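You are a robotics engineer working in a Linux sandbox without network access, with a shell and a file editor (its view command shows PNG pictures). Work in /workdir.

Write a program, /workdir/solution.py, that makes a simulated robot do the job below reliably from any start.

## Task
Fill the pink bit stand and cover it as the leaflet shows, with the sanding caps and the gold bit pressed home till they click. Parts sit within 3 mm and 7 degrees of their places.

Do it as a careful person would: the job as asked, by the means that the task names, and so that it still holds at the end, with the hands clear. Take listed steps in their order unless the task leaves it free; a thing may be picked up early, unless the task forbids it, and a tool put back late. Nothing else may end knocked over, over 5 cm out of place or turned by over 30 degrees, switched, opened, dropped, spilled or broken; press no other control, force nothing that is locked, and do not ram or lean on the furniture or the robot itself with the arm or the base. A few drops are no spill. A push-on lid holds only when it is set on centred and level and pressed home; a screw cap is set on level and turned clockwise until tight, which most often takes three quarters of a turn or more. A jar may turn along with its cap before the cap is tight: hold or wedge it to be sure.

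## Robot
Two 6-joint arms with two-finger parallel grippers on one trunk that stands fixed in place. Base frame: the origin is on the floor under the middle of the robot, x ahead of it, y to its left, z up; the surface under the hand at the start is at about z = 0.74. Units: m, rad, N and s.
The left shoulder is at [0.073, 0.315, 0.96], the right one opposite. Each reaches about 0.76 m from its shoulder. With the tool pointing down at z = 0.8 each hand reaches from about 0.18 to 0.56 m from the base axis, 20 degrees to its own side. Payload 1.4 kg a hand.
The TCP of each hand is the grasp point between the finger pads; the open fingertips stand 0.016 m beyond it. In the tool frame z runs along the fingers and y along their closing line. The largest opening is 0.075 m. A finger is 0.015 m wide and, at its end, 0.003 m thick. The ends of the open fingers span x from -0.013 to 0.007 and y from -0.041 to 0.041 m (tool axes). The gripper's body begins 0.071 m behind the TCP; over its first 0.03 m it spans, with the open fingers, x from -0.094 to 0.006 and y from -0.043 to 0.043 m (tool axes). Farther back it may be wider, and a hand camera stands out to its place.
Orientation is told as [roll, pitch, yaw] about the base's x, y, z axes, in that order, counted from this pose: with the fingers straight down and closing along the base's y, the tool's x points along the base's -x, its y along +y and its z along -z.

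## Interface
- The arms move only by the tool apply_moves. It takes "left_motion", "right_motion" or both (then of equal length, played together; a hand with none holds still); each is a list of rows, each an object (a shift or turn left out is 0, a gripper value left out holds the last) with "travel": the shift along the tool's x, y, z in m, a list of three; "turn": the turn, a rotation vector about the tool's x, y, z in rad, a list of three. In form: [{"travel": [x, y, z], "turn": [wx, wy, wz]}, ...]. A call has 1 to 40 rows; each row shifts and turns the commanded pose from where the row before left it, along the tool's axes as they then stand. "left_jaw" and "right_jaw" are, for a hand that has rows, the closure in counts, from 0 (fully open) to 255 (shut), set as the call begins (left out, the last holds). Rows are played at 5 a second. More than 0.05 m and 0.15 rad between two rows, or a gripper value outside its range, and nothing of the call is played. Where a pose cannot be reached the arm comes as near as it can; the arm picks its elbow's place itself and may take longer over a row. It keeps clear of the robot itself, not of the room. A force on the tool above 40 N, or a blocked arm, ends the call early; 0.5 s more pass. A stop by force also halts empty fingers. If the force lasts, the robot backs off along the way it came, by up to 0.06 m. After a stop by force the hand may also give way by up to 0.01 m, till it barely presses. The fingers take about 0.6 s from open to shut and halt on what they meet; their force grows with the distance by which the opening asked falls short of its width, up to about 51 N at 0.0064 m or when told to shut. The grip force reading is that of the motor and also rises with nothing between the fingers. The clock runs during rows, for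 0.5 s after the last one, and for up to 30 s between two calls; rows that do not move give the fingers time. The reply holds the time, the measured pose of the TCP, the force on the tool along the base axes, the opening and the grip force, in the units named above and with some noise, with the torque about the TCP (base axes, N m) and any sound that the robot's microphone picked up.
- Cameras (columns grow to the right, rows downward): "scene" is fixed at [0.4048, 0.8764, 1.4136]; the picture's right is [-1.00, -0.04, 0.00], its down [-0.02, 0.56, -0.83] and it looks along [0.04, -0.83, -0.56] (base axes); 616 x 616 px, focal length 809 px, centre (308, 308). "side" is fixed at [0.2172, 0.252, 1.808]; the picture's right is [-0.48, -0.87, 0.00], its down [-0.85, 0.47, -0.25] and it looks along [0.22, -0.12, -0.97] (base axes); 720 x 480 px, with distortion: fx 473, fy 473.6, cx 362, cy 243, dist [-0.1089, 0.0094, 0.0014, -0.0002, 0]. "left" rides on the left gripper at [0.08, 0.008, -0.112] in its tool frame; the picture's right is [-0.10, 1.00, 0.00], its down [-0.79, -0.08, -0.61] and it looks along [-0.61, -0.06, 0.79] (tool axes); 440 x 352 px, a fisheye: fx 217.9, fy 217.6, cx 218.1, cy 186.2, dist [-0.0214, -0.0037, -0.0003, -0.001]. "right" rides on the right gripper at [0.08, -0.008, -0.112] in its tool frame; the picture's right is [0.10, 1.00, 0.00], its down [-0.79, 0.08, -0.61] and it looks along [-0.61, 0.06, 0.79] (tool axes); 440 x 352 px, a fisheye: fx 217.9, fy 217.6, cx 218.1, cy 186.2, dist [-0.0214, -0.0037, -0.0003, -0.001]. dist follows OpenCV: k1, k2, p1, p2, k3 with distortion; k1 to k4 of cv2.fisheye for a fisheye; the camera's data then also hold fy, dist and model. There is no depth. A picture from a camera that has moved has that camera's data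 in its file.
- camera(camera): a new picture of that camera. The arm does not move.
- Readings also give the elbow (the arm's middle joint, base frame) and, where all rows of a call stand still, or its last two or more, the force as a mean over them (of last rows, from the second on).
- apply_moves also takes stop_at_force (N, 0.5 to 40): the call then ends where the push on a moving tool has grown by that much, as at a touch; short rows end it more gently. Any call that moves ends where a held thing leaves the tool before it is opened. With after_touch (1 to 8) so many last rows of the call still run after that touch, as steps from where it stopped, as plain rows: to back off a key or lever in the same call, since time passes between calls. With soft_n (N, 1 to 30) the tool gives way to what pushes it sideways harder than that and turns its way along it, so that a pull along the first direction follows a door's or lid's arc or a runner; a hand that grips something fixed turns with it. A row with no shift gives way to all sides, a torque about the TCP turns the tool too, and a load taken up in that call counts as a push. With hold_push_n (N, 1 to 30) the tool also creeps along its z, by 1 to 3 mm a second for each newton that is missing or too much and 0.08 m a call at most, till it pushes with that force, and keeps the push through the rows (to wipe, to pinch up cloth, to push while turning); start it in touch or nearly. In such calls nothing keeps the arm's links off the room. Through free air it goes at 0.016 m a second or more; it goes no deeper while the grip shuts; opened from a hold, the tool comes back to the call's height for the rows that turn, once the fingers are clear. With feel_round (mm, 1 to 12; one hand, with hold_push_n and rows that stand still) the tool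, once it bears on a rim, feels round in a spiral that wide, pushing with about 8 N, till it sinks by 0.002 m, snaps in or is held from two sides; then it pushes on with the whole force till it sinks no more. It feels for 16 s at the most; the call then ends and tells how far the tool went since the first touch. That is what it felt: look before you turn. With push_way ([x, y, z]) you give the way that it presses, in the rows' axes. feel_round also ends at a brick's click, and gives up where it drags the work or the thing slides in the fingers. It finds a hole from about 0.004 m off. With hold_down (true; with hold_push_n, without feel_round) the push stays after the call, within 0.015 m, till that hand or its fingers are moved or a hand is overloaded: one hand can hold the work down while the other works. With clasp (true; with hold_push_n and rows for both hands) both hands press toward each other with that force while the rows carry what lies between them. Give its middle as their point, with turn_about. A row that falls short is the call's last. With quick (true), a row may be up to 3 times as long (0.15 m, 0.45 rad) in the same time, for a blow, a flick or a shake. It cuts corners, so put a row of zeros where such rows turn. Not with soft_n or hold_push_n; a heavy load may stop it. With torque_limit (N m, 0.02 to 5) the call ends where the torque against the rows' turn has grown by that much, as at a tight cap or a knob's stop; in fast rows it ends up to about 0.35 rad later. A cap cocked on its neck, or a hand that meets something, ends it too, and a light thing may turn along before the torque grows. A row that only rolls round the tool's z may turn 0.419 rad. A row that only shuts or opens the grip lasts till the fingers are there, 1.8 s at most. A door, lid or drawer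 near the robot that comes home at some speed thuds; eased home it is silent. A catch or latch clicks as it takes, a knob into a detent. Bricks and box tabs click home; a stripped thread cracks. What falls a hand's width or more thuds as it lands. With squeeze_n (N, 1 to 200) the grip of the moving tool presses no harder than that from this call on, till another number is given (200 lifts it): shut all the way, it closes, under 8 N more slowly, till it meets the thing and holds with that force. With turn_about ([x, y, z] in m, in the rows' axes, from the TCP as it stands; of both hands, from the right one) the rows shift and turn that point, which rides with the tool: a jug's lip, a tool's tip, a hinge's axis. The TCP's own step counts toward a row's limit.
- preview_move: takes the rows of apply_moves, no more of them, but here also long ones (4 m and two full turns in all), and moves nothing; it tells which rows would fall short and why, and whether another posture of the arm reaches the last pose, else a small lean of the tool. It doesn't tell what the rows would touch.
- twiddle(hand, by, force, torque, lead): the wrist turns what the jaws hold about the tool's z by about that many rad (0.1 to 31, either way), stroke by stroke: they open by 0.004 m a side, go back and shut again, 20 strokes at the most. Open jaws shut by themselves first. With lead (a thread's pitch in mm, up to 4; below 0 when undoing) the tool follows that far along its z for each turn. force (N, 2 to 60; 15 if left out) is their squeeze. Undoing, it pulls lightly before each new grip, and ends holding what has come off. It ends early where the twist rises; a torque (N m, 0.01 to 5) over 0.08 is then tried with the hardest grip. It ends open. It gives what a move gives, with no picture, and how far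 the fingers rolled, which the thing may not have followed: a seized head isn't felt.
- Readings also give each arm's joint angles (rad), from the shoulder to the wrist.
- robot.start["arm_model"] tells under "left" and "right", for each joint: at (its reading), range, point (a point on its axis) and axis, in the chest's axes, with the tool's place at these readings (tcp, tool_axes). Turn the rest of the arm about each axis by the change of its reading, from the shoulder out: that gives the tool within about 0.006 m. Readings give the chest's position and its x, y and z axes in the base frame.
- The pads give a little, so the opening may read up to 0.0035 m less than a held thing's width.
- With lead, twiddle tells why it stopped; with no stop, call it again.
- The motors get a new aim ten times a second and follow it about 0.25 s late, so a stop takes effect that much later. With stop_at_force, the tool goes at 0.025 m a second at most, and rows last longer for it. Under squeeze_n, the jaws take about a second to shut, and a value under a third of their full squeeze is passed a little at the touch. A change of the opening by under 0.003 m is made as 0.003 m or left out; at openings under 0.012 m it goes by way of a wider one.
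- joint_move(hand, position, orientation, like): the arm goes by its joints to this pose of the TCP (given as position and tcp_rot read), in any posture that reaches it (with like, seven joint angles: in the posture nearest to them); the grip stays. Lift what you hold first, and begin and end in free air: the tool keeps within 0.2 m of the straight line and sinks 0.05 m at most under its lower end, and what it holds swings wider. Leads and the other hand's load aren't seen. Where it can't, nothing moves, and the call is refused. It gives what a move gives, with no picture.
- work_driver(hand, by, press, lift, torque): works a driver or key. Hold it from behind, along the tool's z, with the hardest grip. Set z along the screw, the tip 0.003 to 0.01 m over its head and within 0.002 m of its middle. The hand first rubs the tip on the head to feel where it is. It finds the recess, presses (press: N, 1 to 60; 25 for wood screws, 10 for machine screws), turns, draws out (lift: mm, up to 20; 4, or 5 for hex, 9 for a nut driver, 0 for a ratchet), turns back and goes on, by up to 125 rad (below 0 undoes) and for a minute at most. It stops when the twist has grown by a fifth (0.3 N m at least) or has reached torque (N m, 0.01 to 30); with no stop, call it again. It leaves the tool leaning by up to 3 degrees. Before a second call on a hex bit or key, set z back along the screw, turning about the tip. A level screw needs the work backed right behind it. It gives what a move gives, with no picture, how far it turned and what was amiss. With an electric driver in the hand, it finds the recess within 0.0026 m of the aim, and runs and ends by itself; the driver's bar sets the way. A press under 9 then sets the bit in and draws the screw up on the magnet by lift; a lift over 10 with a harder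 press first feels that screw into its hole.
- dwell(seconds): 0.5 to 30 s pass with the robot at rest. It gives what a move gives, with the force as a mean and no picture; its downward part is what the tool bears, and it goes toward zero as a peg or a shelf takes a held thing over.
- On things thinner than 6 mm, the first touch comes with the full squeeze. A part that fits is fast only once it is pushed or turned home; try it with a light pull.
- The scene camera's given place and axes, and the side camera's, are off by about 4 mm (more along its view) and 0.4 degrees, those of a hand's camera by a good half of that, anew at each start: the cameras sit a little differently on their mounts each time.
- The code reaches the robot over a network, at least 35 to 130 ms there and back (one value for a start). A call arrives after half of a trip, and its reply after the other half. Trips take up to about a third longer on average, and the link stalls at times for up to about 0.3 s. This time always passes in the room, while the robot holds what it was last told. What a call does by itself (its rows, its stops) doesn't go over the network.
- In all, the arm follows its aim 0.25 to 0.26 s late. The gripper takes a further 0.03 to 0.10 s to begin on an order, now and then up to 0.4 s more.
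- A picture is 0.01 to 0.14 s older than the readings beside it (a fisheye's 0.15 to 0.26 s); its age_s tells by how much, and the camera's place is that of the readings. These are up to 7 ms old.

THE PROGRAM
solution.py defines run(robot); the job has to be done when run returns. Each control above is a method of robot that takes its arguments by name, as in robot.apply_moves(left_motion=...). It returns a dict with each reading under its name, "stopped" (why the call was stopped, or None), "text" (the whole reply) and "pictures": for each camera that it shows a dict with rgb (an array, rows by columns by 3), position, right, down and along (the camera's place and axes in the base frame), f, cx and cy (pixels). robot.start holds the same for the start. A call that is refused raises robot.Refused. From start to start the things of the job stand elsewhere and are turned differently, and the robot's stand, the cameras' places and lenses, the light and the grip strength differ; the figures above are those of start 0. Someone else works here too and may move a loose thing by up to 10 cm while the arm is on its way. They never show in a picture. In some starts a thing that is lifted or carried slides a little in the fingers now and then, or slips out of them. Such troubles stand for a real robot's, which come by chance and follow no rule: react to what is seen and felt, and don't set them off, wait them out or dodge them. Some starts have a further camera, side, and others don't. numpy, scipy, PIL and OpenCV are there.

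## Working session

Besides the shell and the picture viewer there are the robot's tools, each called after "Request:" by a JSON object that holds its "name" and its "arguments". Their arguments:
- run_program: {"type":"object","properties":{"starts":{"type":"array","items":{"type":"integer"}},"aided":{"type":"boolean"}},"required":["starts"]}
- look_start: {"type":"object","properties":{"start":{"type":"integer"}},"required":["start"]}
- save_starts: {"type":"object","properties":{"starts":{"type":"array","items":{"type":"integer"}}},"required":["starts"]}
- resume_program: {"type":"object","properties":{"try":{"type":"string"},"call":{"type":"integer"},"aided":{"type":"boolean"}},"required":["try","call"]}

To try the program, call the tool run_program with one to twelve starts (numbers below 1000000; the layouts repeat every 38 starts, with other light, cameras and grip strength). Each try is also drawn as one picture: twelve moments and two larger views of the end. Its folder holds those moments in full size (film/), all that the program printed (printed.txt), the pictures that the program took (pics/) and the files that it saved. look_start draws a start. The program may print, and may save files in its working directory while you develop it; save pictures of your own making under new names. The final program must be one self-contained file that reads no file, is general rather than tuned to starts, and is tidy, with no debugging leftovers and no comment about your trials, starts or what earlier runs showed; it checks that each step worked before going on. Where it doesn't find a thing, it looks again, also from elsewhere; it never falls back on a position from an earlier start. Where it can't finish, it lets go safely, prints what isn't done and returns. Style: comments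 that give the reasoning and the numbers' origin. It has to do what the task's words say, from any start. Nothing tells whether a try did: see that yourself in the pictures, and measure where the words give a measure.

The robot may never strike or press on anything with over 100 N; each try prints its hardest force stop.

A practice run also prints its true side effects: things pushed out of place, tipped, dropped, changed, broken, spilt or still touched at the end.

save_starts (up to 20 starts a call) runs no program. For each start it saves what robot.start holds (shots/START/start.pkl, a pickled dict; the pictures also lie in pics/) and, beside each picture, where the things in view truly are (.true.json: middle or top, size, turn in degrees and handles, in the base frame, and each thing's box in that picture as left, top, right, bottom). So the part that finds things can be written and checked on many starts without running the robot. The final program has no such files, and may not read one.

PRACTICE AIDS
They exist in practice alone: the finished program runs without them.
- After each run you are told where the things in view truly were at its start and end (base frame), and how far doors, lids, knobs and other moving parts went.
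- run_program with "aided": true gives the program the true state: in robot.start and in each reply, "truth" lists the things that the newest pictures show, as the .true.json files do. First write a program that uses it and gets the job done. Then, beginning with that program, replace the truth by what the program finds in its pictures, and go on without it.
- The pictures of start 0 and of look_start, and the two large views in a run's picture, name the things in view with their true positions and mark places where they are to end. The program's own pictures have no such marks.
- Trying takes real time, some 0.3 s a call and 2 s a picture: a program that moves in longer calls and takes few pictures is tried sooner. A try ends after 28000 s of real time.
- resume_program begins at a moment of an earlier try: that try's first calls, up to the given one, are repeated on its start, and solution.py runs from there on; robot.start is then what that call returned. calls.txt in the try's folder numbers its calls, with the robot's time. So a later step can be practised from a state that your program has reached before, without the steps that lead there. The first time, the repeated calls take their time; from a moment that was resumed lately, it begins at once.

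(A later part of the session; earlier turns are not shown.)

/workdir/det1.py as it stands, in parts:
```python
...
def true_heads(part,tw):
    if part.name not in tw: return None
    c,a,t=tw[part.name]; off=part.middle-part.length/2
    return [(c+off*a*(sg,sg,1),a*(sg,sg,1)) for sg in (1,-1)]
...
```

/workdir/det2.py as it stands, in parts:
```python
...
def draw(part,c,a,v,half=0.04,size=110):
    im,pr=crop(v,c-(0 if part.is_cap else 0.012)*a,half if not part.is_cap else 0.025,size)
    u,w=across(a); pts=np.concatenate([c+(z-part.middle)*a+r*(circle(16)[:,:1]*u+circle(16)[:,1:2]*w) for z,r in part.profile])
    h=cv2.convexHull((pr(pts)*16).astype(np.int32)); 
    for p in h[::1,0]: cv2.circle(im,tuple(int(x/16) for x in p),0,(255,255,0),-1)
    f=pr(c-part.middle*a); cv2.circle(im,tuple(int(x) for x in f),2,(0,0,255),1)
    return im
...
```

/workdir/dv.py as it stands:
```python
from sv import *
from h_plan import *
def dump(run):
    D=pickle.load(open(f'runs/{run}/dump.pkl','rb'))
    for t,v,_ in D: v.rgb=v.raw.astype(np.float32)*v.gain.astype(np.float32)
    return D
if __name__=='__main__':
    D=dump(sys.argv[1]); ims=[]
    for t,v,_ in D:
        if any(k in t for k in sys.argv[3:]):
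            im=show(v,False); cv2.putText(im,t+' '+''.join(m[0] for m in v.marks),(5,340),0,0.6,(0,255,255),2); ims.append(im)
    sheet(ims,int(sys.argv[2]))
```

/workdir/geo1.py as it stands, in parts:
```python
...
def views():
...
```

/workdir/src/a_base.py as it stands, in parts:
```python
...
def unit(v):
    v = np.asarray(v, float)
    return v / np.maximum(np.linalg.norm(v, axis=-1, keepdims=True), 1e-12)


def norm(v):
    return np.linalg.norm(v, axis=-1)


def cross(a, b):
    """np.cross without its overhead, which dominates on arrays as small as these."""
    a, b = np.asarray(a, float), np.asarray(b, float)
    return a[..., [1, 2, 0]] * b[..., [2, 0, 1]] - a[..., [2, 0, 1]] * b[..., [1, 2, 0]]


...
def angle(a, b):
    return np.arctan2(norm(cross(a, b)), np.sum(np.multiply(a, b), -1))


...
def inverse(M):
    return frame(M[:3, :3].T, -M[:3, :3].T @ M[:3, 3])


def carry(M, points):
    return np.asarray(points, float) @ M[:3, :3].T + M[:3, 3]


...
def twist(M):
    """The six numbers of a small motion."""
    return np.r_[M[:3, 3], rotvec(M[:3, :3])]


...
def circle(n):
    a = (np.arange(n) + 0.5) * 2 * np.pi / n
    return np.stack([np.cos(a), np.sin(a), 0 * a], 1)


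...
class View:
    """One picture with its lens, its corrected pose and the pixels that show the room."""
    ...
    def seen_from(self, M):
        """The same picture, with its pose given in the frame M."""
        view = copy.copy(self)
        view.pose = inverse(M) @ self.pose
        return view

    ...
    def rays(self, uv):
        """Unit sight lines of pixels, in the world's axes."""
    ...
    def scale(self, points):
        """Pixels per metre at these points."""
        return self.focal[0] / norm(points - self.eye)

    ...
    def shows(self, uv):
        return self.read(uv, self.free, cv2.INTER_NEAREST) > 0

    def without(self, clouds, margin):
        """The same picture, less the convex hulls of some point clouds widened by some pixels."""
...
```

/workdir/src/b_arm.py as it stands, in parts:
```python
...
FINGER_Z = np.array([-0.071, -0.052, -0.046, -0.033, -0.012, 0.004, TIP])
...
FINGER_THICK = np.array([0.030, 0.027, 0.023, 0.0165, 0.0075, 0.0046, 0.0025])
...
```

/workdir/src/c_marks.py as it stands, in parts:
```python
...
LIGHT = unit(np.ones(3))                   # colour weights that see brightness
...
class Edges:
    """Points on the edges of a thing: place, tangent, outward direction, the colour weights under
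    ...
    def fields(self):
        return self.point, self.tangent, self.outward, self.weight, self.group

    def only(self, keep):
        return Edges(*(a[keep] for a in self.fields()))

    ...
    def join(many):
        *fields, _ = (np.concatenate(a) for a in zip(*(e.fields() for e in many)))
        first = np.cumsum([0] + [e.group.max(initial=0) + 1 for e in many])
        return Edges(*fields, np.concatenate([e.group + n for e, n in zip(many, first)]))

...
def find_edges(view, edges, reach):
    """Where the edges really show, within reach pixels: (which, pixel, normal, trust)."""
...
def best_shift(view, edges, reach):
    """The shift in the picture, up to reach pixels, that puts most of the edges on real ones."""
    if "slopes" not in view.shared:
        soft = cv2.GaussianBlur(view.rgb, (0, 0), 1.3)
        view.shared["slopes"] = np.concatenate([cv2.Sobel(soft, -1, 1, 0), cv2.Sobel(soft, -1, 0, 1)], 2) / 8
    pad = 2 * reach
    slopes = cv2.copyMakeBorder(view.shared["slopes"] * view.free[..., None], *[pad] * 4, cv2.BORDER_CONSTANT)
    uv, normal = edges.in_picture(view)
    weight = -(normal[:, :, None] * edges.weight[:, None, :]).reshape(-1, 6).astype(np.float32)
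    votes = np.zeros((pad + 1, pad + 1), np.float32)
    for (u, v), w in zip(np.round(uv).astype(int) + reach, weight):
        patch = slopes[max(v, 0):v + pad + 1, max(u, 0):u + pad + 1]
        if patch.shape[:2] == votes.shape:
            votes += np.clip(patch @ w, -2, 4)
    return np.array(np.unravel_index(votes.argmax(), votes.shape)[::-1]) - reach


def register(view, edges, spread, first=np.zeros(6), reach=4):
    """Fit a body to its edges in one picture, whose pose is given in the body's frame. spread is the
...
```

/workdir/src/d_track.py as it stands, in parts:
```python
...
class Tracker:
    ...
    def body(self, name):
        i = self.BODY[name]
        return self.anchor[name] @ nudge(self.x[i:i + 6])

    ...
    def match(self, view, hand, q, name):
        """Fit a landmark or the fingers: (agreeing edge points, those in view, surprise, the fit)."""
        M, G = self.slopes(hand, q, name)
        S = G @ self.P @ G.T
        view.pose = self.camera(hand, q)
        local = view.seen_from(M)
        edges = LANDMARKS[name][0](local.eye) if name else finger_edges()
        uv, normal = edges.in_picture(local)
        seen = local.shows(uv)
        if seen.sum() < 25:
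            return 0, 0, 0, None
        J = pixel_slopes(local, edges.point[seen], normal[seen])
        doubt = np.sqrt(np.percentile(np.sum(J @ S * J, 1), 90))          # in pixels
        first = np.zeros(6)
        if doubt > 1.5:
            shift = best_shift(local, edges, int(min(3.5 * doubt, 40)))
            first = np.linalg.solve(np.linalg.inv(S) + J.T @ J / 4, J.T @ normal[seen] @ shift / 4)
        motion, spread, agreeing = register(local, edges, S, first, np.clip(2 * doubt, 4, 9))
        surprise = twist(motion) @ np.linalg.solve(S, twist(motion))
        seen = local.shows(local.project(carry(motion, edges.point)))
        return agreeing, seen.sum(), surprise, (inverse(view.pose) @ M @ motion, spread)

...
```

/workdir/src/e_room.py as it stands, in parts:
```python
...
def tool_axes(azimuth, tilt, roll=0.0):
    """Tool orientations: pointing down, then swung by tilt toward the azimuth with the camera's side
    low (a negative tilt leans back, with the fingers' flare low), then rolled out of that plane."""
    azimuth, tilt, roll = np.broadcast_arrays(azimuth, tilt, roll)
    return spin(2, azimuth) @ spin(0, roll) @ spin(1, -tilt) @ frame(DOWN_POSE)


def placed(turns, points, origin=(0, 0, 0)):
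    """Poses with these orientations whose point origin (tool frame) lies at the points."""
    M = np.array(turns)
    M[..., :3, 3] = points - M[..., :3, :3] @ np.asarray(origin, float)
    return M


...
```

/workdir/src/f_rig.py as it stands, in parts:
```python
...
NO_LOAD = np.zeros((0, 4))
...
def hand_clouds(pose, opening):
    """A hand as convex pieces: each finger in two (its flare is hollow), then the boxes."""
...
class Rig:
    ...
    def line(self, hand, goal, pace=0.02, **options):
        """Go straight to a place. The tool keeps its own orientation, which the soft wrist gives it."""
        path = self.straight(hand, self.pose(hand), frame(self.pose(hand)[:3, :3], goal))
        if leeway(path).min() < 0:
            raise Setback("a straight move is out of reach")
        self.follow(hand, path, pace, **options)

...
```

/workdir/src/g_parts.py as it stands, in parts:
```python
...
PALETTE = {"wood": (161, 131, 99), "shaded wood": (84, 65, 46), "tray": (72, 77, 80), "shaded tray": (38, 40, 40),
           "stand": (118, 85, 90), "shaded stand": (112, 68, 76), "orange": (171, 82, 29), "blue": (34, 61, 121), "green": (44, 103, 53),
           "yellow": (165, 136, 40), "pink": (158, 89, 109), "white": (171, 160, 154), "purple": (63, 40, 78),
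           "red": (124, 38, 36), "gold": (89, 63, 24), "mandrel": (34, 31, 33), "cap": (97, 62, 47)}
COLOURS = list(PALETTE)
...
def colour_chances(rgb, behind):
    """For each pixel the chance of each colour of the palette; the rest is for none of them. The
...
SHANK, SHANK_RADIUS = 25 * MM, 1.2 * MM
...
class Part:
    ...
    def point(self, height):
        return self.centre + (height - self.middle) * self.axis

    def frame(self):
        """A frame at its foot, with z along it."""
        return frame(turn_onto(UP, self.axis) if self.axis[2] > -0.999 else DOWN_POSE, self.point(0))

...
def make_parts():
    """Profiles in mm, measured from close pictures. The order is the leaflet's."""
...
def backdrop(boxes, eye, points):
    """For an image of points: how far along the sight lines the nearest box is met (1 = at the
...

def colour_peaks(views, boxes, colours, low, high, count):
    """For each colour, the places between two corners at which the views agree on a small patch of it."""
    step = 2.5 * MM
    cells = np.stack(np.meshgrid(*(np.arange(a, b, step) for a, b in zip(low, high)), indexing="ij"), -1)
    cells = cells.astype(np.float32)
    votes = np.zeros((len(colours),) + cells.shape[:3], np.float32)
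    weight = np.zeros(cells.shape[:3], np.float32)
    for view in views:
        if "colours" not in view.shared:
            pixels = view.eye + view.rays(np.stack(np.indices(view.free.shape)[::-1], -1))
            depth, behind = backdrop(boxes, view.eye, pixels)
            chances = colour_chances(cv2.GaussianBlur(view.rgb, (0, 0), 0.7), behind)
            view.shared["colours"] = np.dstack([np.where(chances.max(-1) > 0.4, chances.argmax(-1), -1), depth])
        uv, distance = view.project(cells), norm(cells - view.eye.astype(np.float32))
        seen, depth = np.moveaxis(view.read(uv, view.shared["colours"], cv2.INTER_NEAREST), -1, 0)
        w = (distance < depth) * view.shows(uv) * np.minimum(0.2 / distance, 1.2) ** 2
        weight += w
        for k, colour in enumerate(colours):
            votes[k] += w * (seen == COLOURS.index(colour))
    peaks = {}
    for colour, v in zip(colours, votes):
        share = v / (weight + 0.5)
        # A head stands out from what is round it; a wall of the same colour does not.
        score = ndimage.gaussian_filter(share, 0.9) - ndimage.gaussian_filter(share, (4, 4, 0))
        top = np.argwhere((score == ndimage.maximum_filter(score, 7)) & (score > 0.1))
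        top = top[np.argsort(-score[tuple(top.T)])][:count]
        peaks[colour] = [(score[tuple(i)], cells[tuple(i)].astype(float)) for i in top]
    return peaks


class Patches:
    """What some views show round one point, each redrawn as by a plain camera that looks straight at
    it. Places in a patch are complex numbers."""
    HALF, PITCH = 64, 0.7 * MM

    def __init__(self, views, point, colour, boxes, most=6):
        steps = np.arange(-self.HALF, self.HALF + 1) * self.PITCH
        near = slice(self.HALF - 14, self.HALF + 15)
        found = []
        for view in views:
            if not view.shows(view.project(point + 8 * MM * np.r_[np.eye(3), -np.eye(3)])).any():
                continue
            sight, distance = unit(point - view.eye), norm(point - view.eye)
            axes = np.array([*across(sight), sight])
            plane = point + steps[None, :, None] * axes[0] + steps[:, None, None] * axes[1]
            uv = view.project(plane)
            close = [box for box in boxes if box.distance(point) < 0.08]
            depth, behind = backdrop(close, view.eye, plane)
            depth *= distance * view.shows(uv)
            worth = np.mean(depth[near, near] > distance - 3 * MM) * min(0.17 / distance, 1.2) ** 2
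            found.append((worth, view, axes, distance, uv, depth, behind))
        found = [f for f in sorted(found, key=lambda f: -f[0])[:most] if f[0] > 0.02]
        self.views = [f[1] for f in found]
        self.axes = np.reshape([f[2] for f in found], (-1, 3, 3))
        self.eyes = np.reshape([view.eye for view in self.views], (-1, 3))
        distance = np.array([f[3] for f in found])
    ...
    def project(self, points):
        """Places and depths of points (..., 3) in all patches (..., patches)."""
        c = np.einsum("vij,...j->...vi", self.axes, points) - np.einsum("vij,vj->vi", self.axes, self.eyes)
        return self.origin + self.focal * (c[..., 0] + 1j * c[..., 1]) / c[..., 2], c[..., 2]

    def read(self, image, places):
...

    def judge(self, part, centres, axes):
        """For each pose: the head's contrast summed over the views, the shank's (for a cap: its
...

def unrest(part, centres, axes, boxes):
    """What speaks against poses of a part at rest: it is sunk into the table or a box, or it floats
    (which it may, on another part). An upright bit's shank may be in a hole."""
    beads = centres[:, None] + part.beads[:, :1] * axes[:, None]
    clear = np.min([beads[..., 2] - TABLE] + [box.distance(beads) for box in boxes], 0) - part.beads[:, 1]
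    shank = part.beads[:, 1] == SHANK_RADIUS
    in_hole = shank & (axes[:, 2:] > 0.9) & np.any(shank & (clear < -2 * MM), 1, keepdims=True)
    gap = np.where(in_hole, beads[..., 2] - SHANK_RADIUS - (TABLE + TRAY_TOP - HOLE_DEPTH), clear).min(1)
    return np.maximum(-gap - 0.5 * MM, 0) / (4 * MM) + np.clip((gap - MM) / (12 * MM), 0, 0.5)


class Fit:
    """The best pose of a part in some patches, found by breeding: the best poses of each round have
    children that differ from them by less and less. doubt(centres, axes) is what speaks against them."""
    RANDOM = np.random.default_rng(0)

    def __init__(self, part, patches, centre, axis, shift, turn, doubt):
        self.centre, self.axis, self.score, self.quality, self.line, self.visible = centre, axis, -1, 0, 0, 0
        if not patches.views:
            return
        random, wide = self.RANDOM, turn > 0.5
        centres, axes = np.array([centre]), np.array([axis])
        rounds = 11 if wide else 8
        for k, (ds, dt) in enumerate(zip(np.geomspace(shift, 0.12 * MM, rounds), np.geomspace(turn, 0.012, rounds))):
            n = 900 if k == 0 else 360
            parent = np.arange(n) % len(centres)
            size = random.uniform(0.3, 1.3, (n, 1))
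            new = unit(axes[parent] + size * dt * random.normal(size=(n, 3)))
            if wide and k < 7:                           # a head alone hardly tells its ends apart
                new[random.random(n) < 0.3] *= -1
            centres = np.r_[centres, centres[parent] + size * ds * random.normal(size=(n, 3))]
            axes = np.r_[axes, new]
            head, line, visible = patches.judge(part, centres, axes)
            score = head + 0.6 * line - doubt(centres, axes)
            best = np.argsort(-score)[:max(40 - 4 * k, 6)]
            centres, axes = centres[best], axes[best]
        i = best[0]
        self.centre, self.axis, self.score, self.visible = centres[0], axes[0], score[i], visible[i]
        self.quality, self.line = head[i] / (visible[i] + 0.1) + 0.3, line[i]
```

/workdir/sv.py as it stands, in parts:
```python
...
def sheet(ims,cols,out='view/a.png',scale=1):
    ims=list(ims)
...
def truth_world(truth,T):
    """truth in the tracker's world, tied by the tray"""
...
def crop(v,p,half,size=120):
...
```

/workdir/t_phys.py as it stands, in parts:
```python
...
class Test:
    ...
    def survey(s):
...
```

View /workdir/view/a.png

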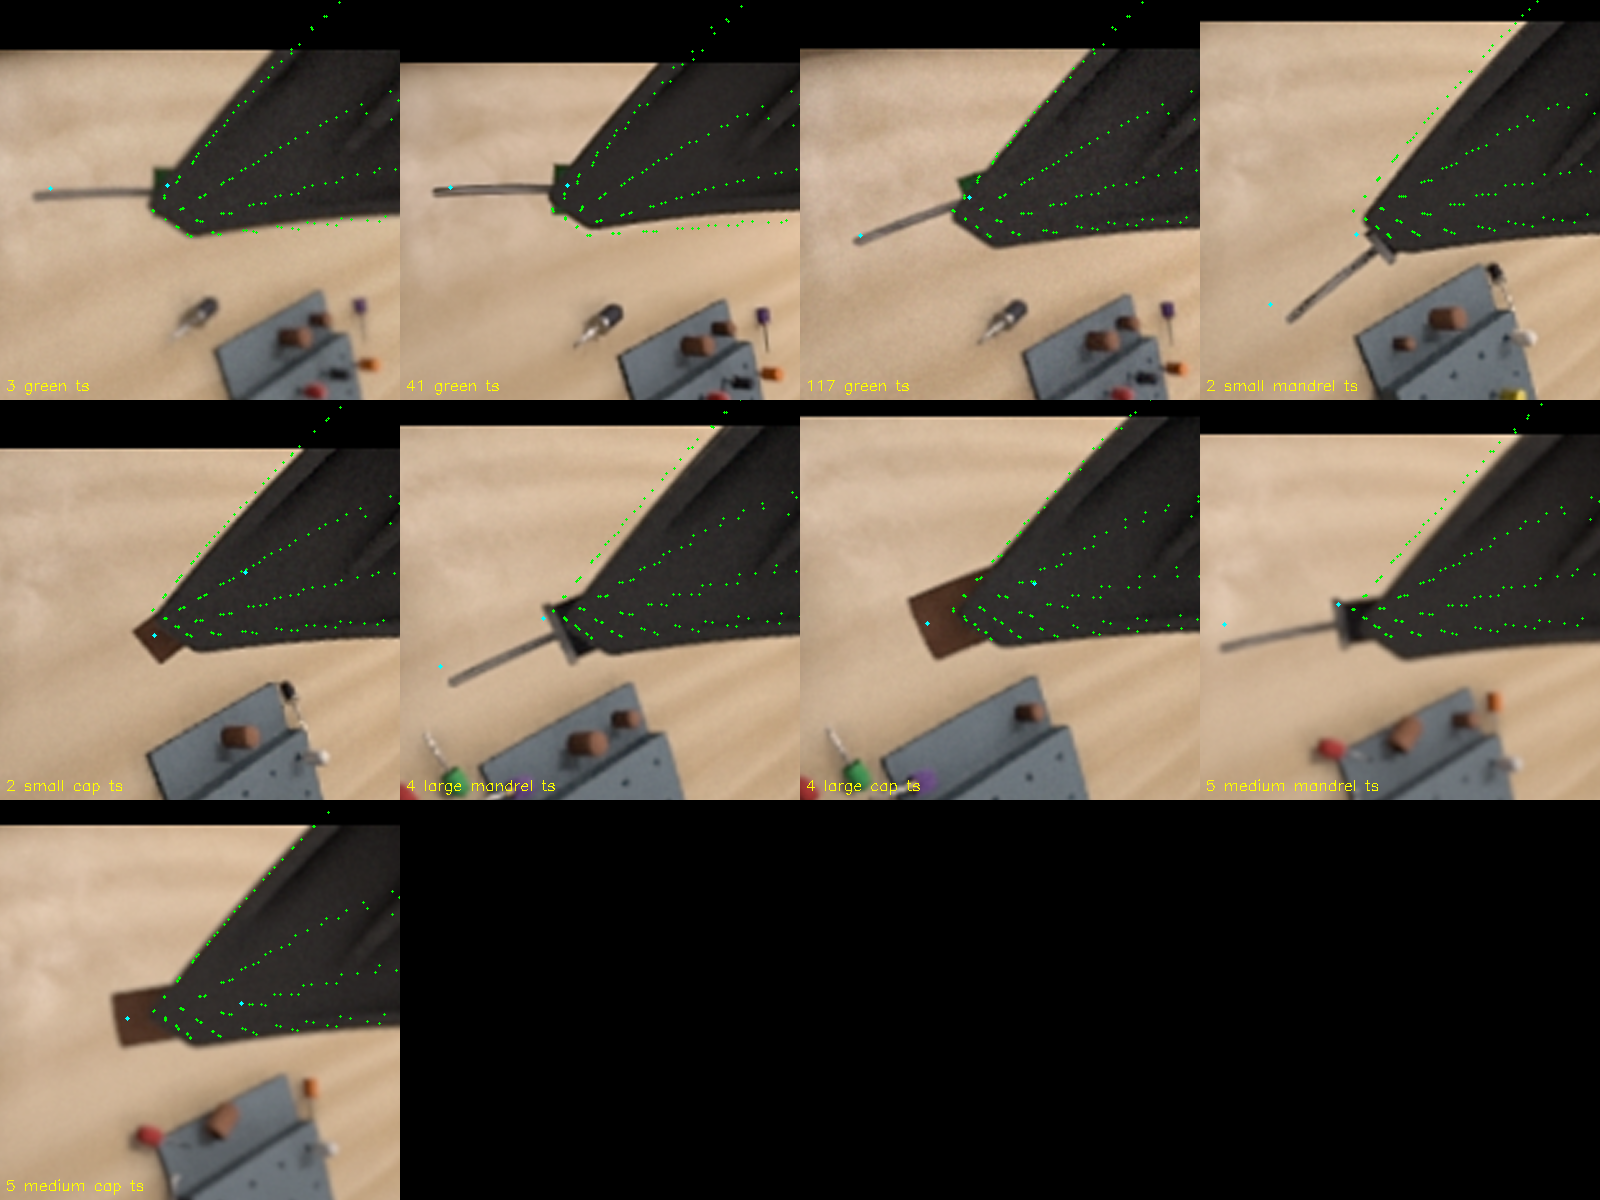

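```bash
cd /workdir; cat > src/i_gauge.py <<'E'
from h_plan import *


# ---------------------------------------------------------------- a part in the fingers
# The pads centre a part between them, but where it sits along and across them, and at what slant,
# only a look from the side tells. One hand shows it to the other over the bare end of the table.

GAUGE_POINT = np.array([0.29, 0, 0.92])
# The fingers' side view (mm, x and z in the tool's frame), a mean over many such pictures.
STRAIGHT_SIDE = np.array([(6.5, 8), (6.5, -30)]) * MM
FLARE_SIDE = np.array([(-14.0, 6), (-16, 4), (-23, -4), (-30, -12), (-37.6, -20)]) * MM


def gauge_poses(arms, hand):
    """Poses of the hand that shows and the hand that looks, whose camera sights along the closing line."""
    side = 1 if hand == "left" else -1
    showing = placed(tool_axes(0, 35 * DEG, -side * 50 * DEG), GAUGE_POINT, (0.008, 0, 0.014))
    eye = GAUGE_POINT + 0.125 * showing[:3, 1] * np.sign(showing[2, 1])
    looking = placed(tool_axes(-side * 30 * DEG, -32 * DEG, side * 35 * DEG), eye, arms[OTHER[hand]].true_mount[:3, 3])
    return showing, looking


def finger_sides(eye, opening):
    """Outline of both fingers from the side: at each height, the outermost of their four edges."""
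    edges = []
    for corners, outward in ((STRAIGHT_SIDE, EX), (FLARE_SIDE, -EX)):
        z = np.linspace(corners[0, 1], corners[-1, 1], 21)
        x, y = np.interp(-z, -corners[:, 1], corners[:, 0]), opening / 2 + np.interp(z, FINGER_Z, FINGER_THICK)
        four = np.array([np.stack([x, v + 0 * z, z], 1) for v in (-y, -opening / 2, opening / 2, y)])
        tangent = unit(np.gradient(four[1], axis=0))
        normal = unit(cross(tangent, four[1] - eye))
        normal *= np.sign(normal @ outward)[:, None]
        outermost = np.sum(unit(four - eye) * normal, -1).argmax(0)
        edges.append(Edges(four[outermost, np.arange(len(z))], tangent, normal, -LIGHT))
    return Edges(*Edges.join(edges).fields()[:4])


def part_sides(part, eye):
    """Outline of a part (in its own frame, as is the eye) that is seen from the side, against wood."""
    sideways = unit(cross(UP, eye))
    nearward = cross(sideways, UP)
    steel = part.heights < part.profile[0, 0]
    weight = np.where(steel[:, None], -LIGHT, unit(np.array(PALETTE[part.colour]) - WOOD))
    slope = np.gradient(part.radii, part.heights)
    even = np.abs(slope) < 0.7
    edges = [Edges(part.heights[:, None] * UP + side * part.radii[:, None] * sideways,
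                   unit(UP + side * slope[:, None] * sideways), side * sideways, weight).only(even) for side in (-1, 1)]
    # Of the foot's circle the half shows that lies outermost as the eye sees it.
    c = np.linspace(-0.6, 0.6, 9)[:, None]
    foot = part.radii[0] * (c * sideways - np.sign(eye[2]) * np.sqrt(1 - c * c) * -nearward)
    return Edges.join([Edges(*Edges.join(edges).fields()[:4]), Edges(foot, sideways, -UP, weight[0])])


def gauge(view, tool, opening, part, expected):
    """The frame of a held part in the tool's frame, from the other hand's picture; None if in doubt."""
    view = view.seen_from(tool)
    fingers = finger_sides(view.eye, opening)
    shift, _ = best_shift(view, fingers, 22)
    middle = fingers.point.mean(0)
    first = view.rays(view.project(middle) + shift) * norm(middle - view.eye) + view.eye - middle
    spread = np.diag([5 * MM, 3 * MM, 5 * MM, 0.012, 0.03, 0.012]) ** 2
    motion, _, agreeing = register(view, fingers, spread, np.r_[first, 0, 0, 0], 5)
    if agreeing < 0.55 * len(fingers.point):
        return None
    view = view.seen_from(motion)
    view = view.without(hand_clouds(np.eye(4), opening)[:4], 2)
    view.shared = {}

    # A part may have swung in the pads, about the middle of its grip, and slid.
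    pivot, tries = np.array([0, 0, 0.008]), []
    for swing in np.arange(-42, 43, 3) * DEG:
        M = frame(rot(EY * swing), pivot) @ frame(None, -pivot) @ expected
        local = view.seen_from(M)
        shift, votes = best_shift(local, part_sides(part, local.eye), 14)
        ray = view.rays(view.project(M[:3, 3]) + shift)
        tries.append((votes - 6 * abs(swing), frame(M[:3, :3], view.eye - ray * view.eye[1] / ray[1])))
    M = max(tries, key=lambda t: t[0])[1]
    local = view.seen_from(M)
    edges = part_sides(part, local.eye)
    in_plane = np.kron(np.eye(2), M[:3, :3].T) * [1.5 * MM, 1e-5, 1.5 * MM, 1e-4, 0.06, 1e-4]
    motion, spread, agreeing = register(local, edges, in_plane @ in_plane.T, reach=3)
    seen = local.shows(local.project(carry(motion, edges.point))).sum()
    return M @ motion, agreeing, seen, view
E
python - <<'E'
p='/workdir/src/c_marks.py'; s=open(p).read()
s=s.replace('''up to reach pixels, that puts most of the edges on real ones."""''','''up to reach pixels, that puts most of the edges on real ones, and
    its votes."""''').replace("votes.shape)[::-1]) - reach\n","votes.shape)[::-1]) - reach, votes.max()\n")
open(p,'w').write(s)
p='/workdir/src/d_track.py'; s=open(p).read()
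s=s.replace("shift = best_shift(","shift, _ = best_shift(")
open(p,'w').write(s)
E
cat > ga1.py <<'E'
from dv import *
from i_gauge import *
import time
parts=make_parts(); ims=[]; res=[]
for run in sys.argv[1:]:
    for t,v,tr in dump(run):
        if t.startswith('station'):
            name=t[8:].replace(' after',''); part=parts[name]
            h=OTHER[v.camera]; P=v.poses[h]; o=v.openings[h]+0.001
            v.free=View.__new__(View).__class__(v.camera,dict(rgb=v.raw,f=v.focal[0],cx=v.centre[0],cy=v.centre[1],model='fisheye',dist=v.dist,right=[1,0,0],down=[0,1,0],along=[0,0,1],position=[0,0,0])).free
            t0=time.time(); r=gauge(v,P,o,part,v.M)
            if r is None: print(run,t,'none'); continue
            M,ag,seen,L=r; d=twist(inverse(v.M)@M)
            print(run,t,f'{time.time()-t0:.2f}s ag {ag:.0f}/{seen}','foot(x,y,z part)',d[:3]/MM,'turn',d[3:]/DEG)
            e=finger_sides(L.eye,o); L.free=v.free; ok,uv,n,_=find_edges(L,e,3); r=np.full(42,np.nan); r[ok]=np.sum((uv-L.project(e.point[ok]))*n,1)/L.scale(e.point[ok])/MM; res.append(r)
            im,pr=crop(L,np.array([0.005,0,0.015]),0.036,300); im=np.ascontiguousarray(im)
            for p in pr(e.point): cv2.circle(im,tuple(int(x) for x in p),0,(0,255,0),-1)
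            for p in pr(carry(M,part_sides(part,L.seen_from(M).eye).point)): cv2.circle(im,tuple(int(x) for x in p),0,(255,255,0),-1)
            ims.append(im)
print(np.nanmedian(res,0).round(2))
sheet(ims,5)
E
python ga1.py 018_start{3,41,79,117,2,4,5}
```

```text
018_start3 station green 0.08s ag 58/60 foot(x,y,z part) [ 2.4   0.   -1.98] turn [-0.    0.13 -0.  ]
018_start3 station green after 0.07s ag 59/60 foot(x,y,z part) [ 1.94  0.   -2.35] turn [-0.    0.91 -0.  ]
018_start41 station green 0.08s ag 56/58 foot(x,y,z part) [ 3.32  0.   -1.98] turn [-0.   -0.26 -0.  ]
018_start41 station green after 0.07s ag 57/58 foot(x,y,z part) [ 2.87  0.   -2.31] turn [-0.    0.55 -0.  ]
018_start79 station green 0.08s ag 58/60 foot(x,y,z part) [ 2.02  0.   -1.22] turn [ 0.   -0.15  0.  ]
018_start79 station green after 0.08s ag 57/57 foot(x,y,z part) [-15.43   0.     4.73] turn [-0.   32.48  0.  ]
018_start117 station green 0.08s ag 53/58 foot(x,y,z part) [-0.17  0.   -0.37] turn [-0.   -0.48 -0.  ]
018_start117 station green after 0.07s ag 56/59 foot(x,y,z part) [-0.56  0.   -0.91] turn [-0.   -0.19 -0.  ]
018_start2 station small mandrel 0.08s ag 58/59 foot(x,y,z part) [ 2.67 -0.    1.2 ] turn [ 0.  -0.3 -0. ]
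018_start2 station small cap 0.06s ag 16/17 foot(x,y,z part) [-0.27  0.   -0.62] turn [-0.   -3.08 -0.  ]
018_start4 station large mandrel 0.08s ag 64/67 foot(x,y,z part) [ 1.36 -0.   -0.21] turn [ 0.    0.28 -0.  ]
018_start4 station large cap 0.06s ag 33/37 foot(x,y,z part) [ 0.08  0.   -1.73] turn [-0.   -0.62 -0.  ]
018_start5 station medium mandrel 0.07s ag 67/70 foot(x,y,z part) [ 1.4  -0.   -2.15] turn [ 0.   -1.53  0.  ]
018_start5 station medium cap 0.06s ag 23/35 foot(x,y,z part) [-0.6   0.   -2.64] turn [ 0.    0.08 -0.  ]
[ 0.34 -0.03 -0.02 -0.04 -0.03 -0.02 -0.02 -0.01 -0.01  0.01  0.01  0.02  0.03  0.01  0.01  0.03  0.04  0.03  0.04  0.04  0.04  0.04 -0.04 -0.08 -0.08 -0.04 -0.02 -0.
 -0.01  0.02  0.05  0.08  0.08  0.11  0.15  0.19  0.11  0.07  0.03 -0.03 -0.1  -0.13]
```

View /workdir/view/a.png

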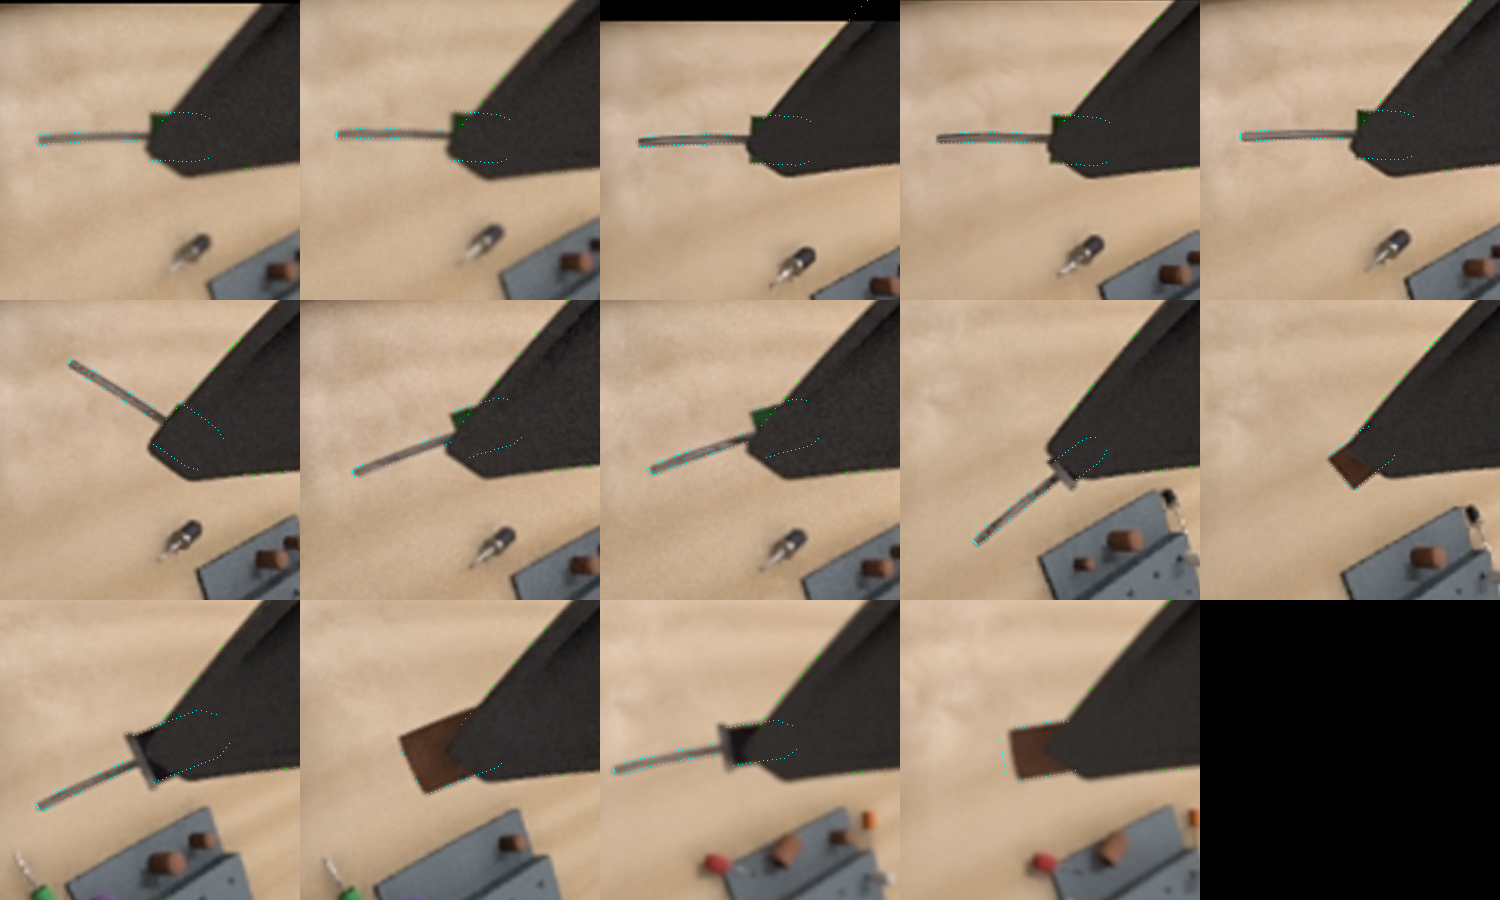

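```bash
cd /workdir; sed -i 's/in_plane @ in_plane.T, reach=3)/in_plane @ in_plane.T, reach=5)/' src/i_gauge.py; python ga1.py 018_start{2,4,5} | head -6; cat det1.py | head -12; cat > src/j_scene.py <<'E'
from i_gauge import *
from scipy.optimize import linear_sum_assignment


# ---------------------------------------------------------------- what is where

LANDMARK_BOXES = {"tray": TRAY_BOXES, "stand": STAND_BOXES + [CUP_BOX], "plate": [PLATE_BOX, HOLDER_BOX],
                  "cover": [COVER_BOX, KNOB_BOX]}
# The leaflet leans back at the table's far side. Until things are found, all the middle is kept off.
FAR_SIDE = Box((0, -0.7, -0.1), (0.3, 0.7, 0.4), None, frame(rot(EY * 25 * DEG), (0.66, 0, TABLE)))
UNSEEN = {"tray": Box((0.3, -0.1, 0), (0.8, 0.6, 0.80)), "stand": Box((0.3, -0.4, 0), (0.8, 0.3, 0.80)),
          "plate": Box((0.45, -0.5, 0), (0.8, -0.05, 0.855)), "cover": Box((0.3, -0.55, 0), (0.8, -0.05, 0.83))}
FAIR_FIT = 0.5                     # true parts score some 0.6 to 1, shadows and prints less


def find_parts(views, boxes, parts, low, high, taken, ghosts):
    """Poses for parts of one colour between two corners, as {part: fit}. taken are balls that other
    parts fill; ghosts are places where the fingers found nothing."""
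    colour = parts[0].colour
    seeds = [p.centre for p in parts if p.centre is not None]
    for _, peak in colour_peaks(views, boxes, colour, low, high, len(parts) + 2):
        if all(norm(peak - seed) > 7 * MM for seed in seeds):
            seeds.append(peak)
    places = []
    for seed in seeds:
        patches, fits = Patches(views, seed, colour, boxes), {}
        for part in sorted(parts, key=lambda p: "medium" not in p.name):
            starts = [(f.centre, f.axis) for f in fits.values()]
            starts += [(p.centre, p.axis) for p in parts if p.centre is seed]
            tries = [Fit(part, patches, c, a, 1.5 * MM, 0.2) for c, a in starts[:1] + starts[1:][-1:]]
            if not fits:
                tries.append(Fit(part, patches, seed, UP, 3 * MM, 2))
            fits[part] = fit = max(tries, key=lambda f: f.score)
            fit.worth = fit.merit - 0.15 * sum(norm(fit.centre - ghost) < 8 * MM for ghost in ghosts)
            if fit.quality < FAIR_FIT - 0.2:
                break
        places.append(fits)
    kept = []
    for fits in sorted(places, key=lambda fits: -max(f.worth for f in fits.values())):
        best = max(fits.values(), key=lambda f: f.worth)
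        if best.worth > FAIR_FIT and np.all(norm(taken[:, :3] - best.centre) > taken[:, 3] + MM):
            kept.append(fits)
            taken = np.r_[taken, [np.r_[best.centre, 7 * MM]]]
    worth = np.array([[fits[p].worth if p in fits else 0 for fits in kept] for p in parts]).reshape(len(parts), -1)
    return {parts[i]: kept[j][parts[i]] for i, j in zip(*linear_sum_assignment(-worth)) if worth[i, j] > 0}
E
python - <<'E'
p='/workdir/src/g_parts.py'; s=open(p).read()
a=s.index('def colour_peaks'); b=s.index('class Patches')
s=s[:a]+'''def colour_peaks(views, boxes, colour, low, high, count):
    """The places between two corners at which the views agree on a small patch of a colour."""
    step = 2.5 * MM
    cells = np.stack(np.meshgrid(*(np.arange(a, b, step, np.float32) for a, b in zip(low, high)), indexing="ij"), -1)
    votes, weight = np.zeros((2,) + cells.shape[:3], np.float32)
    for view in views:
        if "colours" not in view.shared:
            pixels = view.eye + view.rays(np.stack(np.indices(view.free.shape)[::-1], -1))
            depth, behind = backdrop(boxes, view.eye, pixels)
            chances = colour_chances(cv2.GaussianBlur(view.rgb, (0, 0), 0.7), behind)
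            seen = np.where(chances.max(-1) > 0.4, chances.argmax(-1), -1)
            view.shared["colours"] = np.dstack([seen, depth]).astype(np.float32)
        if view.shared.get("region") != (*low, *high):
            uv, distance = view.project(cells), norm(cells - view.eye)
            seen, depth = np.moveaxis(view.read(uv, view.shared["colours"], cv2.INTER_NEAREST), -1, 0)
            w = (distance < depth) * view.shows(uv) * np.minimum(0.2 / distance, 1.2) ** 2
            view.shared.update(region=(*low, *high), cells=(seen.astype(np.int8), w.astype(np.float32)))
        seen, w = view.shared["cells"]
        weight += w
        votes += w * (seen == COLOURS.index(colour))
    share = votes / (weight + 0.5)
    # A head stands out from what is round it; a wall of the same colour does not.
    score = ndimage.gaussian_filter(share, 0.9) - ndimage.gaussian_filter(share, (4, 4, 0))
    top = np.argwhere((score == ndimage.maximum_filter(score, 7)) & (score > 0.1))
    top = top[np.argsort(-score[tuple(top.T)])][:count]
    return [(score[tuple(i)], cells[tuple(i)].astype(float)) for i in top]


'''+s[b:]
s=s.replace('''        found = []
        for view in views:
            if not view.shows''','''        self.boxes = [box for box in boxes if box.distance(point) < 0.08]
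        found = []
        for view in views:
            if not view.shows''').replace('''            close = [box for box in boxes if box.distance(point) < 0.08]
            depth, behind = backdrop(close,''','''            depth, behind = backdrop(self.boxes,''')
a=s.index('def unrest')
s=s[:a]+'''def unrest(part, centres, axes, boxes):
    """What speaks against poses of a part at rest: it is sunk into the table or a box, it floats, or it
    is neither flat nor upright (it may, on another part). An upright bit's shank may be in a hole."""
    beads = centres[:, None] + part.beads[:, :1] * axes[:, None]
    clear = np.min([beads[..., 2] - TABLE] + [box.distance(beads) for box in boxes], 0) - part.beads[:, 1]
    shank = part.beads[:, 1] == SHANK_RADIUS
    in_hole = shank & (axes[:, 2:] > 0.9) & np.any(shank & (clear < -2 * MM), 1, keepdims=True)
    gap = np.where(in_hole, beads[..., 2] - SHANK_RADIUS - (TABLE + TRAY_TOP - HOLE_DEPTH), clear).min(1)
    lean = np.arccos(np.clip(np.abs(axes[:, 2]), 0, 1))
    askew = np.minimum(np.minimum(lean, np.pi / 2 - lean) / (15 * DEG), 1)
    return (0.5 * np.maximum(-gap - 0.5 * MM, 0) / (4 * MM) + np.clip((gap - MM) / (30 * MM), 0, 0.15)
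            + 0.05 * askew + 0.1 * (axes[:, 2] < -0.8))


class Fit:
    """The best pose of a part in some patches, found by breeding: the best poses of each round have
    children that differ from them by less and less."""
    RANDOM = np.random.default_rng(0)

    def __init__(self, part, patches, centre, axis, shift, turn):
        self.centre, self.axis = centre, axis
        self.score, self.quality, self.line, self.visible, self.merit = -1, 0, 0, 0, 0
        if not patches.views:
            return
        random, wide, total = self.RANDOM, turn > 0.5, patches.weight.sum()
        centres, axes = np.array([centre]), np.array([axis])
        rounds = 11 if wide else 7
        for k, (ds, dt) in enumerate(zip(np.geomspace(shift, 0.12 * MM, rounds), np.geomspace(turn, 0.012, rounds))):
            n = (900 if k == 0 else 360) if wide else 200
            parent = np.arange(n) % len(centres)
            size = random.uniform(0.3, 1.3, (n, 1))
            new = unit(axes[parent] + size * dt * random.normal(size=(n, 3)))
            if wide and k < 7:                           # a head alone hardly tells its ends apart
                new[random.random(n) < 0.3] *= -1
            centres = np.r_[centres, centres[parent] + size * ds * random.normal(size=(n, 3))]
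            axes = np.r_[axes, new]
            head, line, visible = patches.judge(part, centres, axes)
            score = (head + 0.6 * line) / total - 0.5 * unrest(part, centres, axes, patches.boxes)
            best = np.argsort(-score)[:max((40 if wide else 24) - 4 * k, 6)]
            centres, axes = centres[best], axes[best]
        i = best[0]
        self.centre, self.axis, self.score, self.visible = centres[0], axes[0], score[i], visible[i]
        self.quality, self.line = head[i] / (visible[i] + 0.1) + 0.3, line[i] / total
        self.merit = self.score * total / (visible[i] + 0.1) + 0.3
'''
open(p,'w').write(s)
E
cat > det3.py <<'E'
from det2 import *
from j_scene import *
import j_scene
def boxes_of(T): return [b.at(T.body(n)) for n in ('tray','stand') for b in LANDMARK_BOXES[n]]
if __name__=='__main__':
  for s in map(int,sys.argv[1:]):
    parts=make_parts()
    V,truth,T=survey(s); tw,X=truth_world(truth,T); B=boxes_of(T); V=V[1:10]
    V=[v.without([carry(T.body('stand'),h+circle(12)*0.009) for h in HOLES.values()],0) for v in V]
    c=T.body('tray')[:3,3]; t0=time.time(); out=[]; ims=[]; res={}
    for colour in COLOURS[6:]:
        grp=[p for p in parts.values() if p.colour==colour]
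        F=find_parts(V,B,grp,(c[0]-0.19,c[1]-0.19,TABLE+0.003),(c[0]+0.19,c[1]+0.19,0.79),NO_LOAD,[])
        for part in grp:
            n=part.name; th=true_heads(part,tw)
            if part not in F: out.append(n+': NONE'); continue
            f=F[part]; res[n]=(f.centre,f.axis); e=''
            if th is not None:
                h,a=min(th,key=lambda t:norm(t[0]-f.centre)+0.001*angle(t[1],f.axis)); e=f'{norm(h-f.centre)/MM:.1f}/{angle(a,f.axis)/DEG:.0f}'
                if norm(h-f.centre)>0.003 or angle(a,f.axis)>15*DEG: e='**'+e
            out.append(f'{n[:3]}{n.split()[-1][0] if " " in n else ""} {e} m{f.merit:.2f}')
            for v in Patches(V,f.centre,colour,B).views[:3]: ims.append(draw(part,f.centre,f.axis,v))
    print(s,round(time.time()-t0),'|'.join(out),flush=True); pickle.dump(res,open(f'cache_fit{s}.pkl','wb'))
    sheet(ims,9,f'view/fit{s}.png',1.3)
E
export OMP_NUM_THREADS=1 OPENBLAS_NUM_THREADS=1; python det3.py 1 2 3 4 5 6 8 > o1.txt 2>&1 & python det3.py 10 14 18 23 25 31 37 > o2.txt 2>&1; wait; cat o1.txt o2.txt
```

```text
018_start2 station small mandrel 0.12s ag 58/59 foot(x,y,z part) [ 2.67 -0.    1.2 ] turn [ 0.  -0.3 -0. ]
018_start2 station small cap 0.10s ag 16/17 foot(x,y,z part) [-0.27  0.   -0.62] turn [-0.  -3.1 -0. ]
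018_start4 station large mandrel 0.13s ag 64/67 foot(x,y,z part) [ 1.36 -0.   -0.21] turn [ 0.    0.28 -0.  ]
018_start4 station large cap 0.10s ag 33/37 foot(x,y,z part) [ 0.08  0.   -1.73] turn [-0.   -0.62 -0.  ]
018_start5 station medium mandrel 0.12s ag 67/70 foot(x,y,z part) [ 1.4  -0.   -2.15] turn [ 0.   -1.53  0.  ]
018_start5 station medium cap 0.09s ag 28/31 foot(x,y,z part) [-0.58  0.   -0.82] turn [-0.   -0.03  0.  ]
from sv import *
from g_parts import *
import time
def boxes_of(T): return [b.at(T.body('tray')) for b in TRAY_BOXES]+[b.at(T.body('stand')) for b in STAND_BOXES+[CUP_BOX]]
def true_heads(part,tw):
    if part.name not in tw: return None
    c,a,t=tw[part.name]; off=part.middle-part.length/2
    return [(c+off*a*(sg,sg,1),a*(sg,sg,1)) for sg in (1,-1)]
if __name__=='__main__':
  parts=make_parts()
  for s in map(int,sys.argv[1:]):
    V,truth,T=survey(s); tw,X=truth_world(truth,T); B=boxes_of(T); t0=time.time()
1 10 ora 0.8/0 m0.68|blu **9.7/175 m0.52|gre 0.9/4 m0.74|yel 1.9/6 m0.77|pin 0.4/2 m0.62|whi 0.8/6 m0.54|pur 1.3/4 m0.70|red 0.9/1 m0.65|gol  m0.56|smam **102.7/91 m0.64|medm **37.7/33 m0.52|large mandrel: NONE|small cap: NONE|medc 2.1/1 m0.60|large cap: NONE
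2 9 ora 1.0/2 m0.64|blu **9.7/178 m0.52|gre 0.4/3 m0.75|yel 0.2/5 m0.59|pink: NONE|whi 0.4/2 m0.67|pur 0.6/2 m0.66|red 0.5/1 m0.61|gol  m0.57|small mandrel: NONE|medm **3.0/14 m0.67|larm **2.7/170 m0.69|smac **197.9/89 m0.58|medium cap: NONE|larc  m0.54
3 8 ora 1.1/7 m0.55|blu 0.6/4 m0.69|gre 0.3/2 m0.76|yel 1.2/3 m0.56|pink: NONE|whi 2.0/3 m0.73|pur 0.8/3 m0.70|red 0.5/2 m0.56|gol  m0.51|small mandrel: NONE|medm 0.5/3 m0.55|larm 2.7/12 m0.71|small cap: NONE|medc 2.1/0 m0.51|larc  m0.55
4 11 ora 0.4/3 m0.55|blu 1.4/1 m0.68|gre 1.6/4 m0.78|yel 0.2/4 m0.60|pin 1.5/0 m0.74|whi 1.1/1 m0.70|pur 1.0/0 m0.76|red 0.9/4 m0.68|gol  m0.61|small mandrel: NONE|medm 2.7/15 m0.58|large mandrel: NONE|small cap: NONE|medc 2.1/0 m0.52|large cap: NONE
5 12 ora 0.6/1 m0.74|blu 0.6/2 m0.80|gre 0.8/2 m0.71|yel 1.5/1 m0.54|pin 0.9/3 m0.56|whi 0.3/2 m0.65|pur 1.0/2 m0.68|red 2.8/4 m0.72|gold: NONE|small mandrel: NONE|medm 0.2/1 m0.53|larm 1.4/2 m0.60|small cap: NONE|medc 2.1/1 m0.55|large cap: NONE
6 11 ora 1.7/1 m0.69|blu 0.7/2 m0.70|gre 1.1/1 m0.75|yel 1.1/4 m0.60|pin 2.2/3 m0.74|whi 0.6/2 m0.66|pur 0.4/3 m0.67|red 0.4/6 m0.56|gol  m0.52|small mandrel: NONE|medm 1.2/7 m0.79|larm 2.9/13 m0.75|small cap: NONE|medc 2.1/0 m0.52|larc  m0.57
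8 11 orange: NONE|blu 0.6/5 m0.66|gre 0.2/3 m0.73|yel 1.2/2 m0.72|pin 1.1/0 m0.89|whi 0.4/2 m0.64|pur 1.2/2 m0.78|red 0.6/3 m0.53|gold: NONE|smam **143.6/97 m0.72|medm **147.1/161 m0.61|large mandrel: NONE|smac **174.4/65 m0.51|medium cap: NONE|large cap: NONE
10 10 ora 1.7/1 m0.71|blu 0.4/4 m0.62|gre 0.5/0 m0.76|yel 0.8/3 m0.64|pin 2.0/1 m0.69|whi 0.3/2 m0.64|pur 1.3/1 m0.67|red 0.7/5 m0.54|gol  m0.52|small mandrel: NONE|medm **4.0/14 m0.79|large mandrel: NONE|small cap: NONE|medc 1.6/1 m0.60|large cap: NONE
14 8 ora **2.6/164 m0.56|blu 1.0/3 m0.74|gre 0.8/6 m0.57|yel 1.2/1 m0.68|pin 1.6/1 m0.62|whi 0.3/1 m0.64|pur 0.7/2 m0.56|red: NONE|gold: NONE|small mandrel: NONE|medium mandrel: NONE|large mandrel: NONE|small cap: NONE|medium cap: NONE|large cap: NONE
18 8 orange: NONE|blu 0.6/4 m0.67|gre 1.7/1 m0.59|yel 0.5/3 m0.54|pin 1.2/1 m0.77|whi 1.3/5 m0.64|pur 0.8/1 m0.66|red 0.7/3 m0.59|gol  m0.52|smam **105.0/90 m0.61|medm **73.5/77 m0.59|large mandrel: NONE|small cap: NONE|medc 2.1/0 m0.52|larc  m0.56
23 11 orange: NONE|blu 1.2/2 m0.57|gre 0.6/1 m0.65|yellow: NONE|pin 1.5/5 m0.75|whi 0.3/1 m0.66|pur 0.3/3 m0.63|red 0.5/2 m0.53|gold: NONE|smam **74.1/100 m0.67|medium mandrel: NONE|large mandrel: NONE|small cap: NONE|medium cap: NONE|large cap: NONE
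25 11 ora 0.6/5 m0.52|blu 1.0/4 m0.62|gre **5.9/28 m0.71|yel 0.7/2 m0.57|pin 1.1/3 m0.69|whi 1.4/0 m0.70|pur 0.5/0 m0.69|red: NONE|gol  m0.56|smam **64.6/92 m0.65|medium mandrel: NONE|larm 0.6/4 m0.55|small cap: NONE|medc 0.7/5 m0.60|large cap: NONE
31 12 ora 2.1/2 m0.59|blue: NONE|gre 0.2/2 m0.73|yel **0.9/169 m0.65|pin 1.6/3 m0.63|whi 0.1/2 m0.67|pur 1.1/2 m0.59|red 2.2/6 m0.57|gol  m0.50|small mandrel: NONE|medm 1.4/3 m0.56|larm 1.5/3 m0.63|small cap: NONE|medc 2.2/1 m0.53|large cap: NONE
37 12 ora **1.0/176 m0.64|blu 0.9/4 m0.67|gre 1.0/1 m0.83|yel 0.9/1 m0.63|pin 0.5/1 m0.58|whi 0.2/2 m0.65|pur 0.6/1 m0.59|red 1.5/9 m0.52|gold: NONE|smam **96.2/101 m0.69|medm **97.9/60 m0.53|large mandrel: NONE|smac **140.0/42 m0.52|medium cap: NONE|larc  m0.57
```

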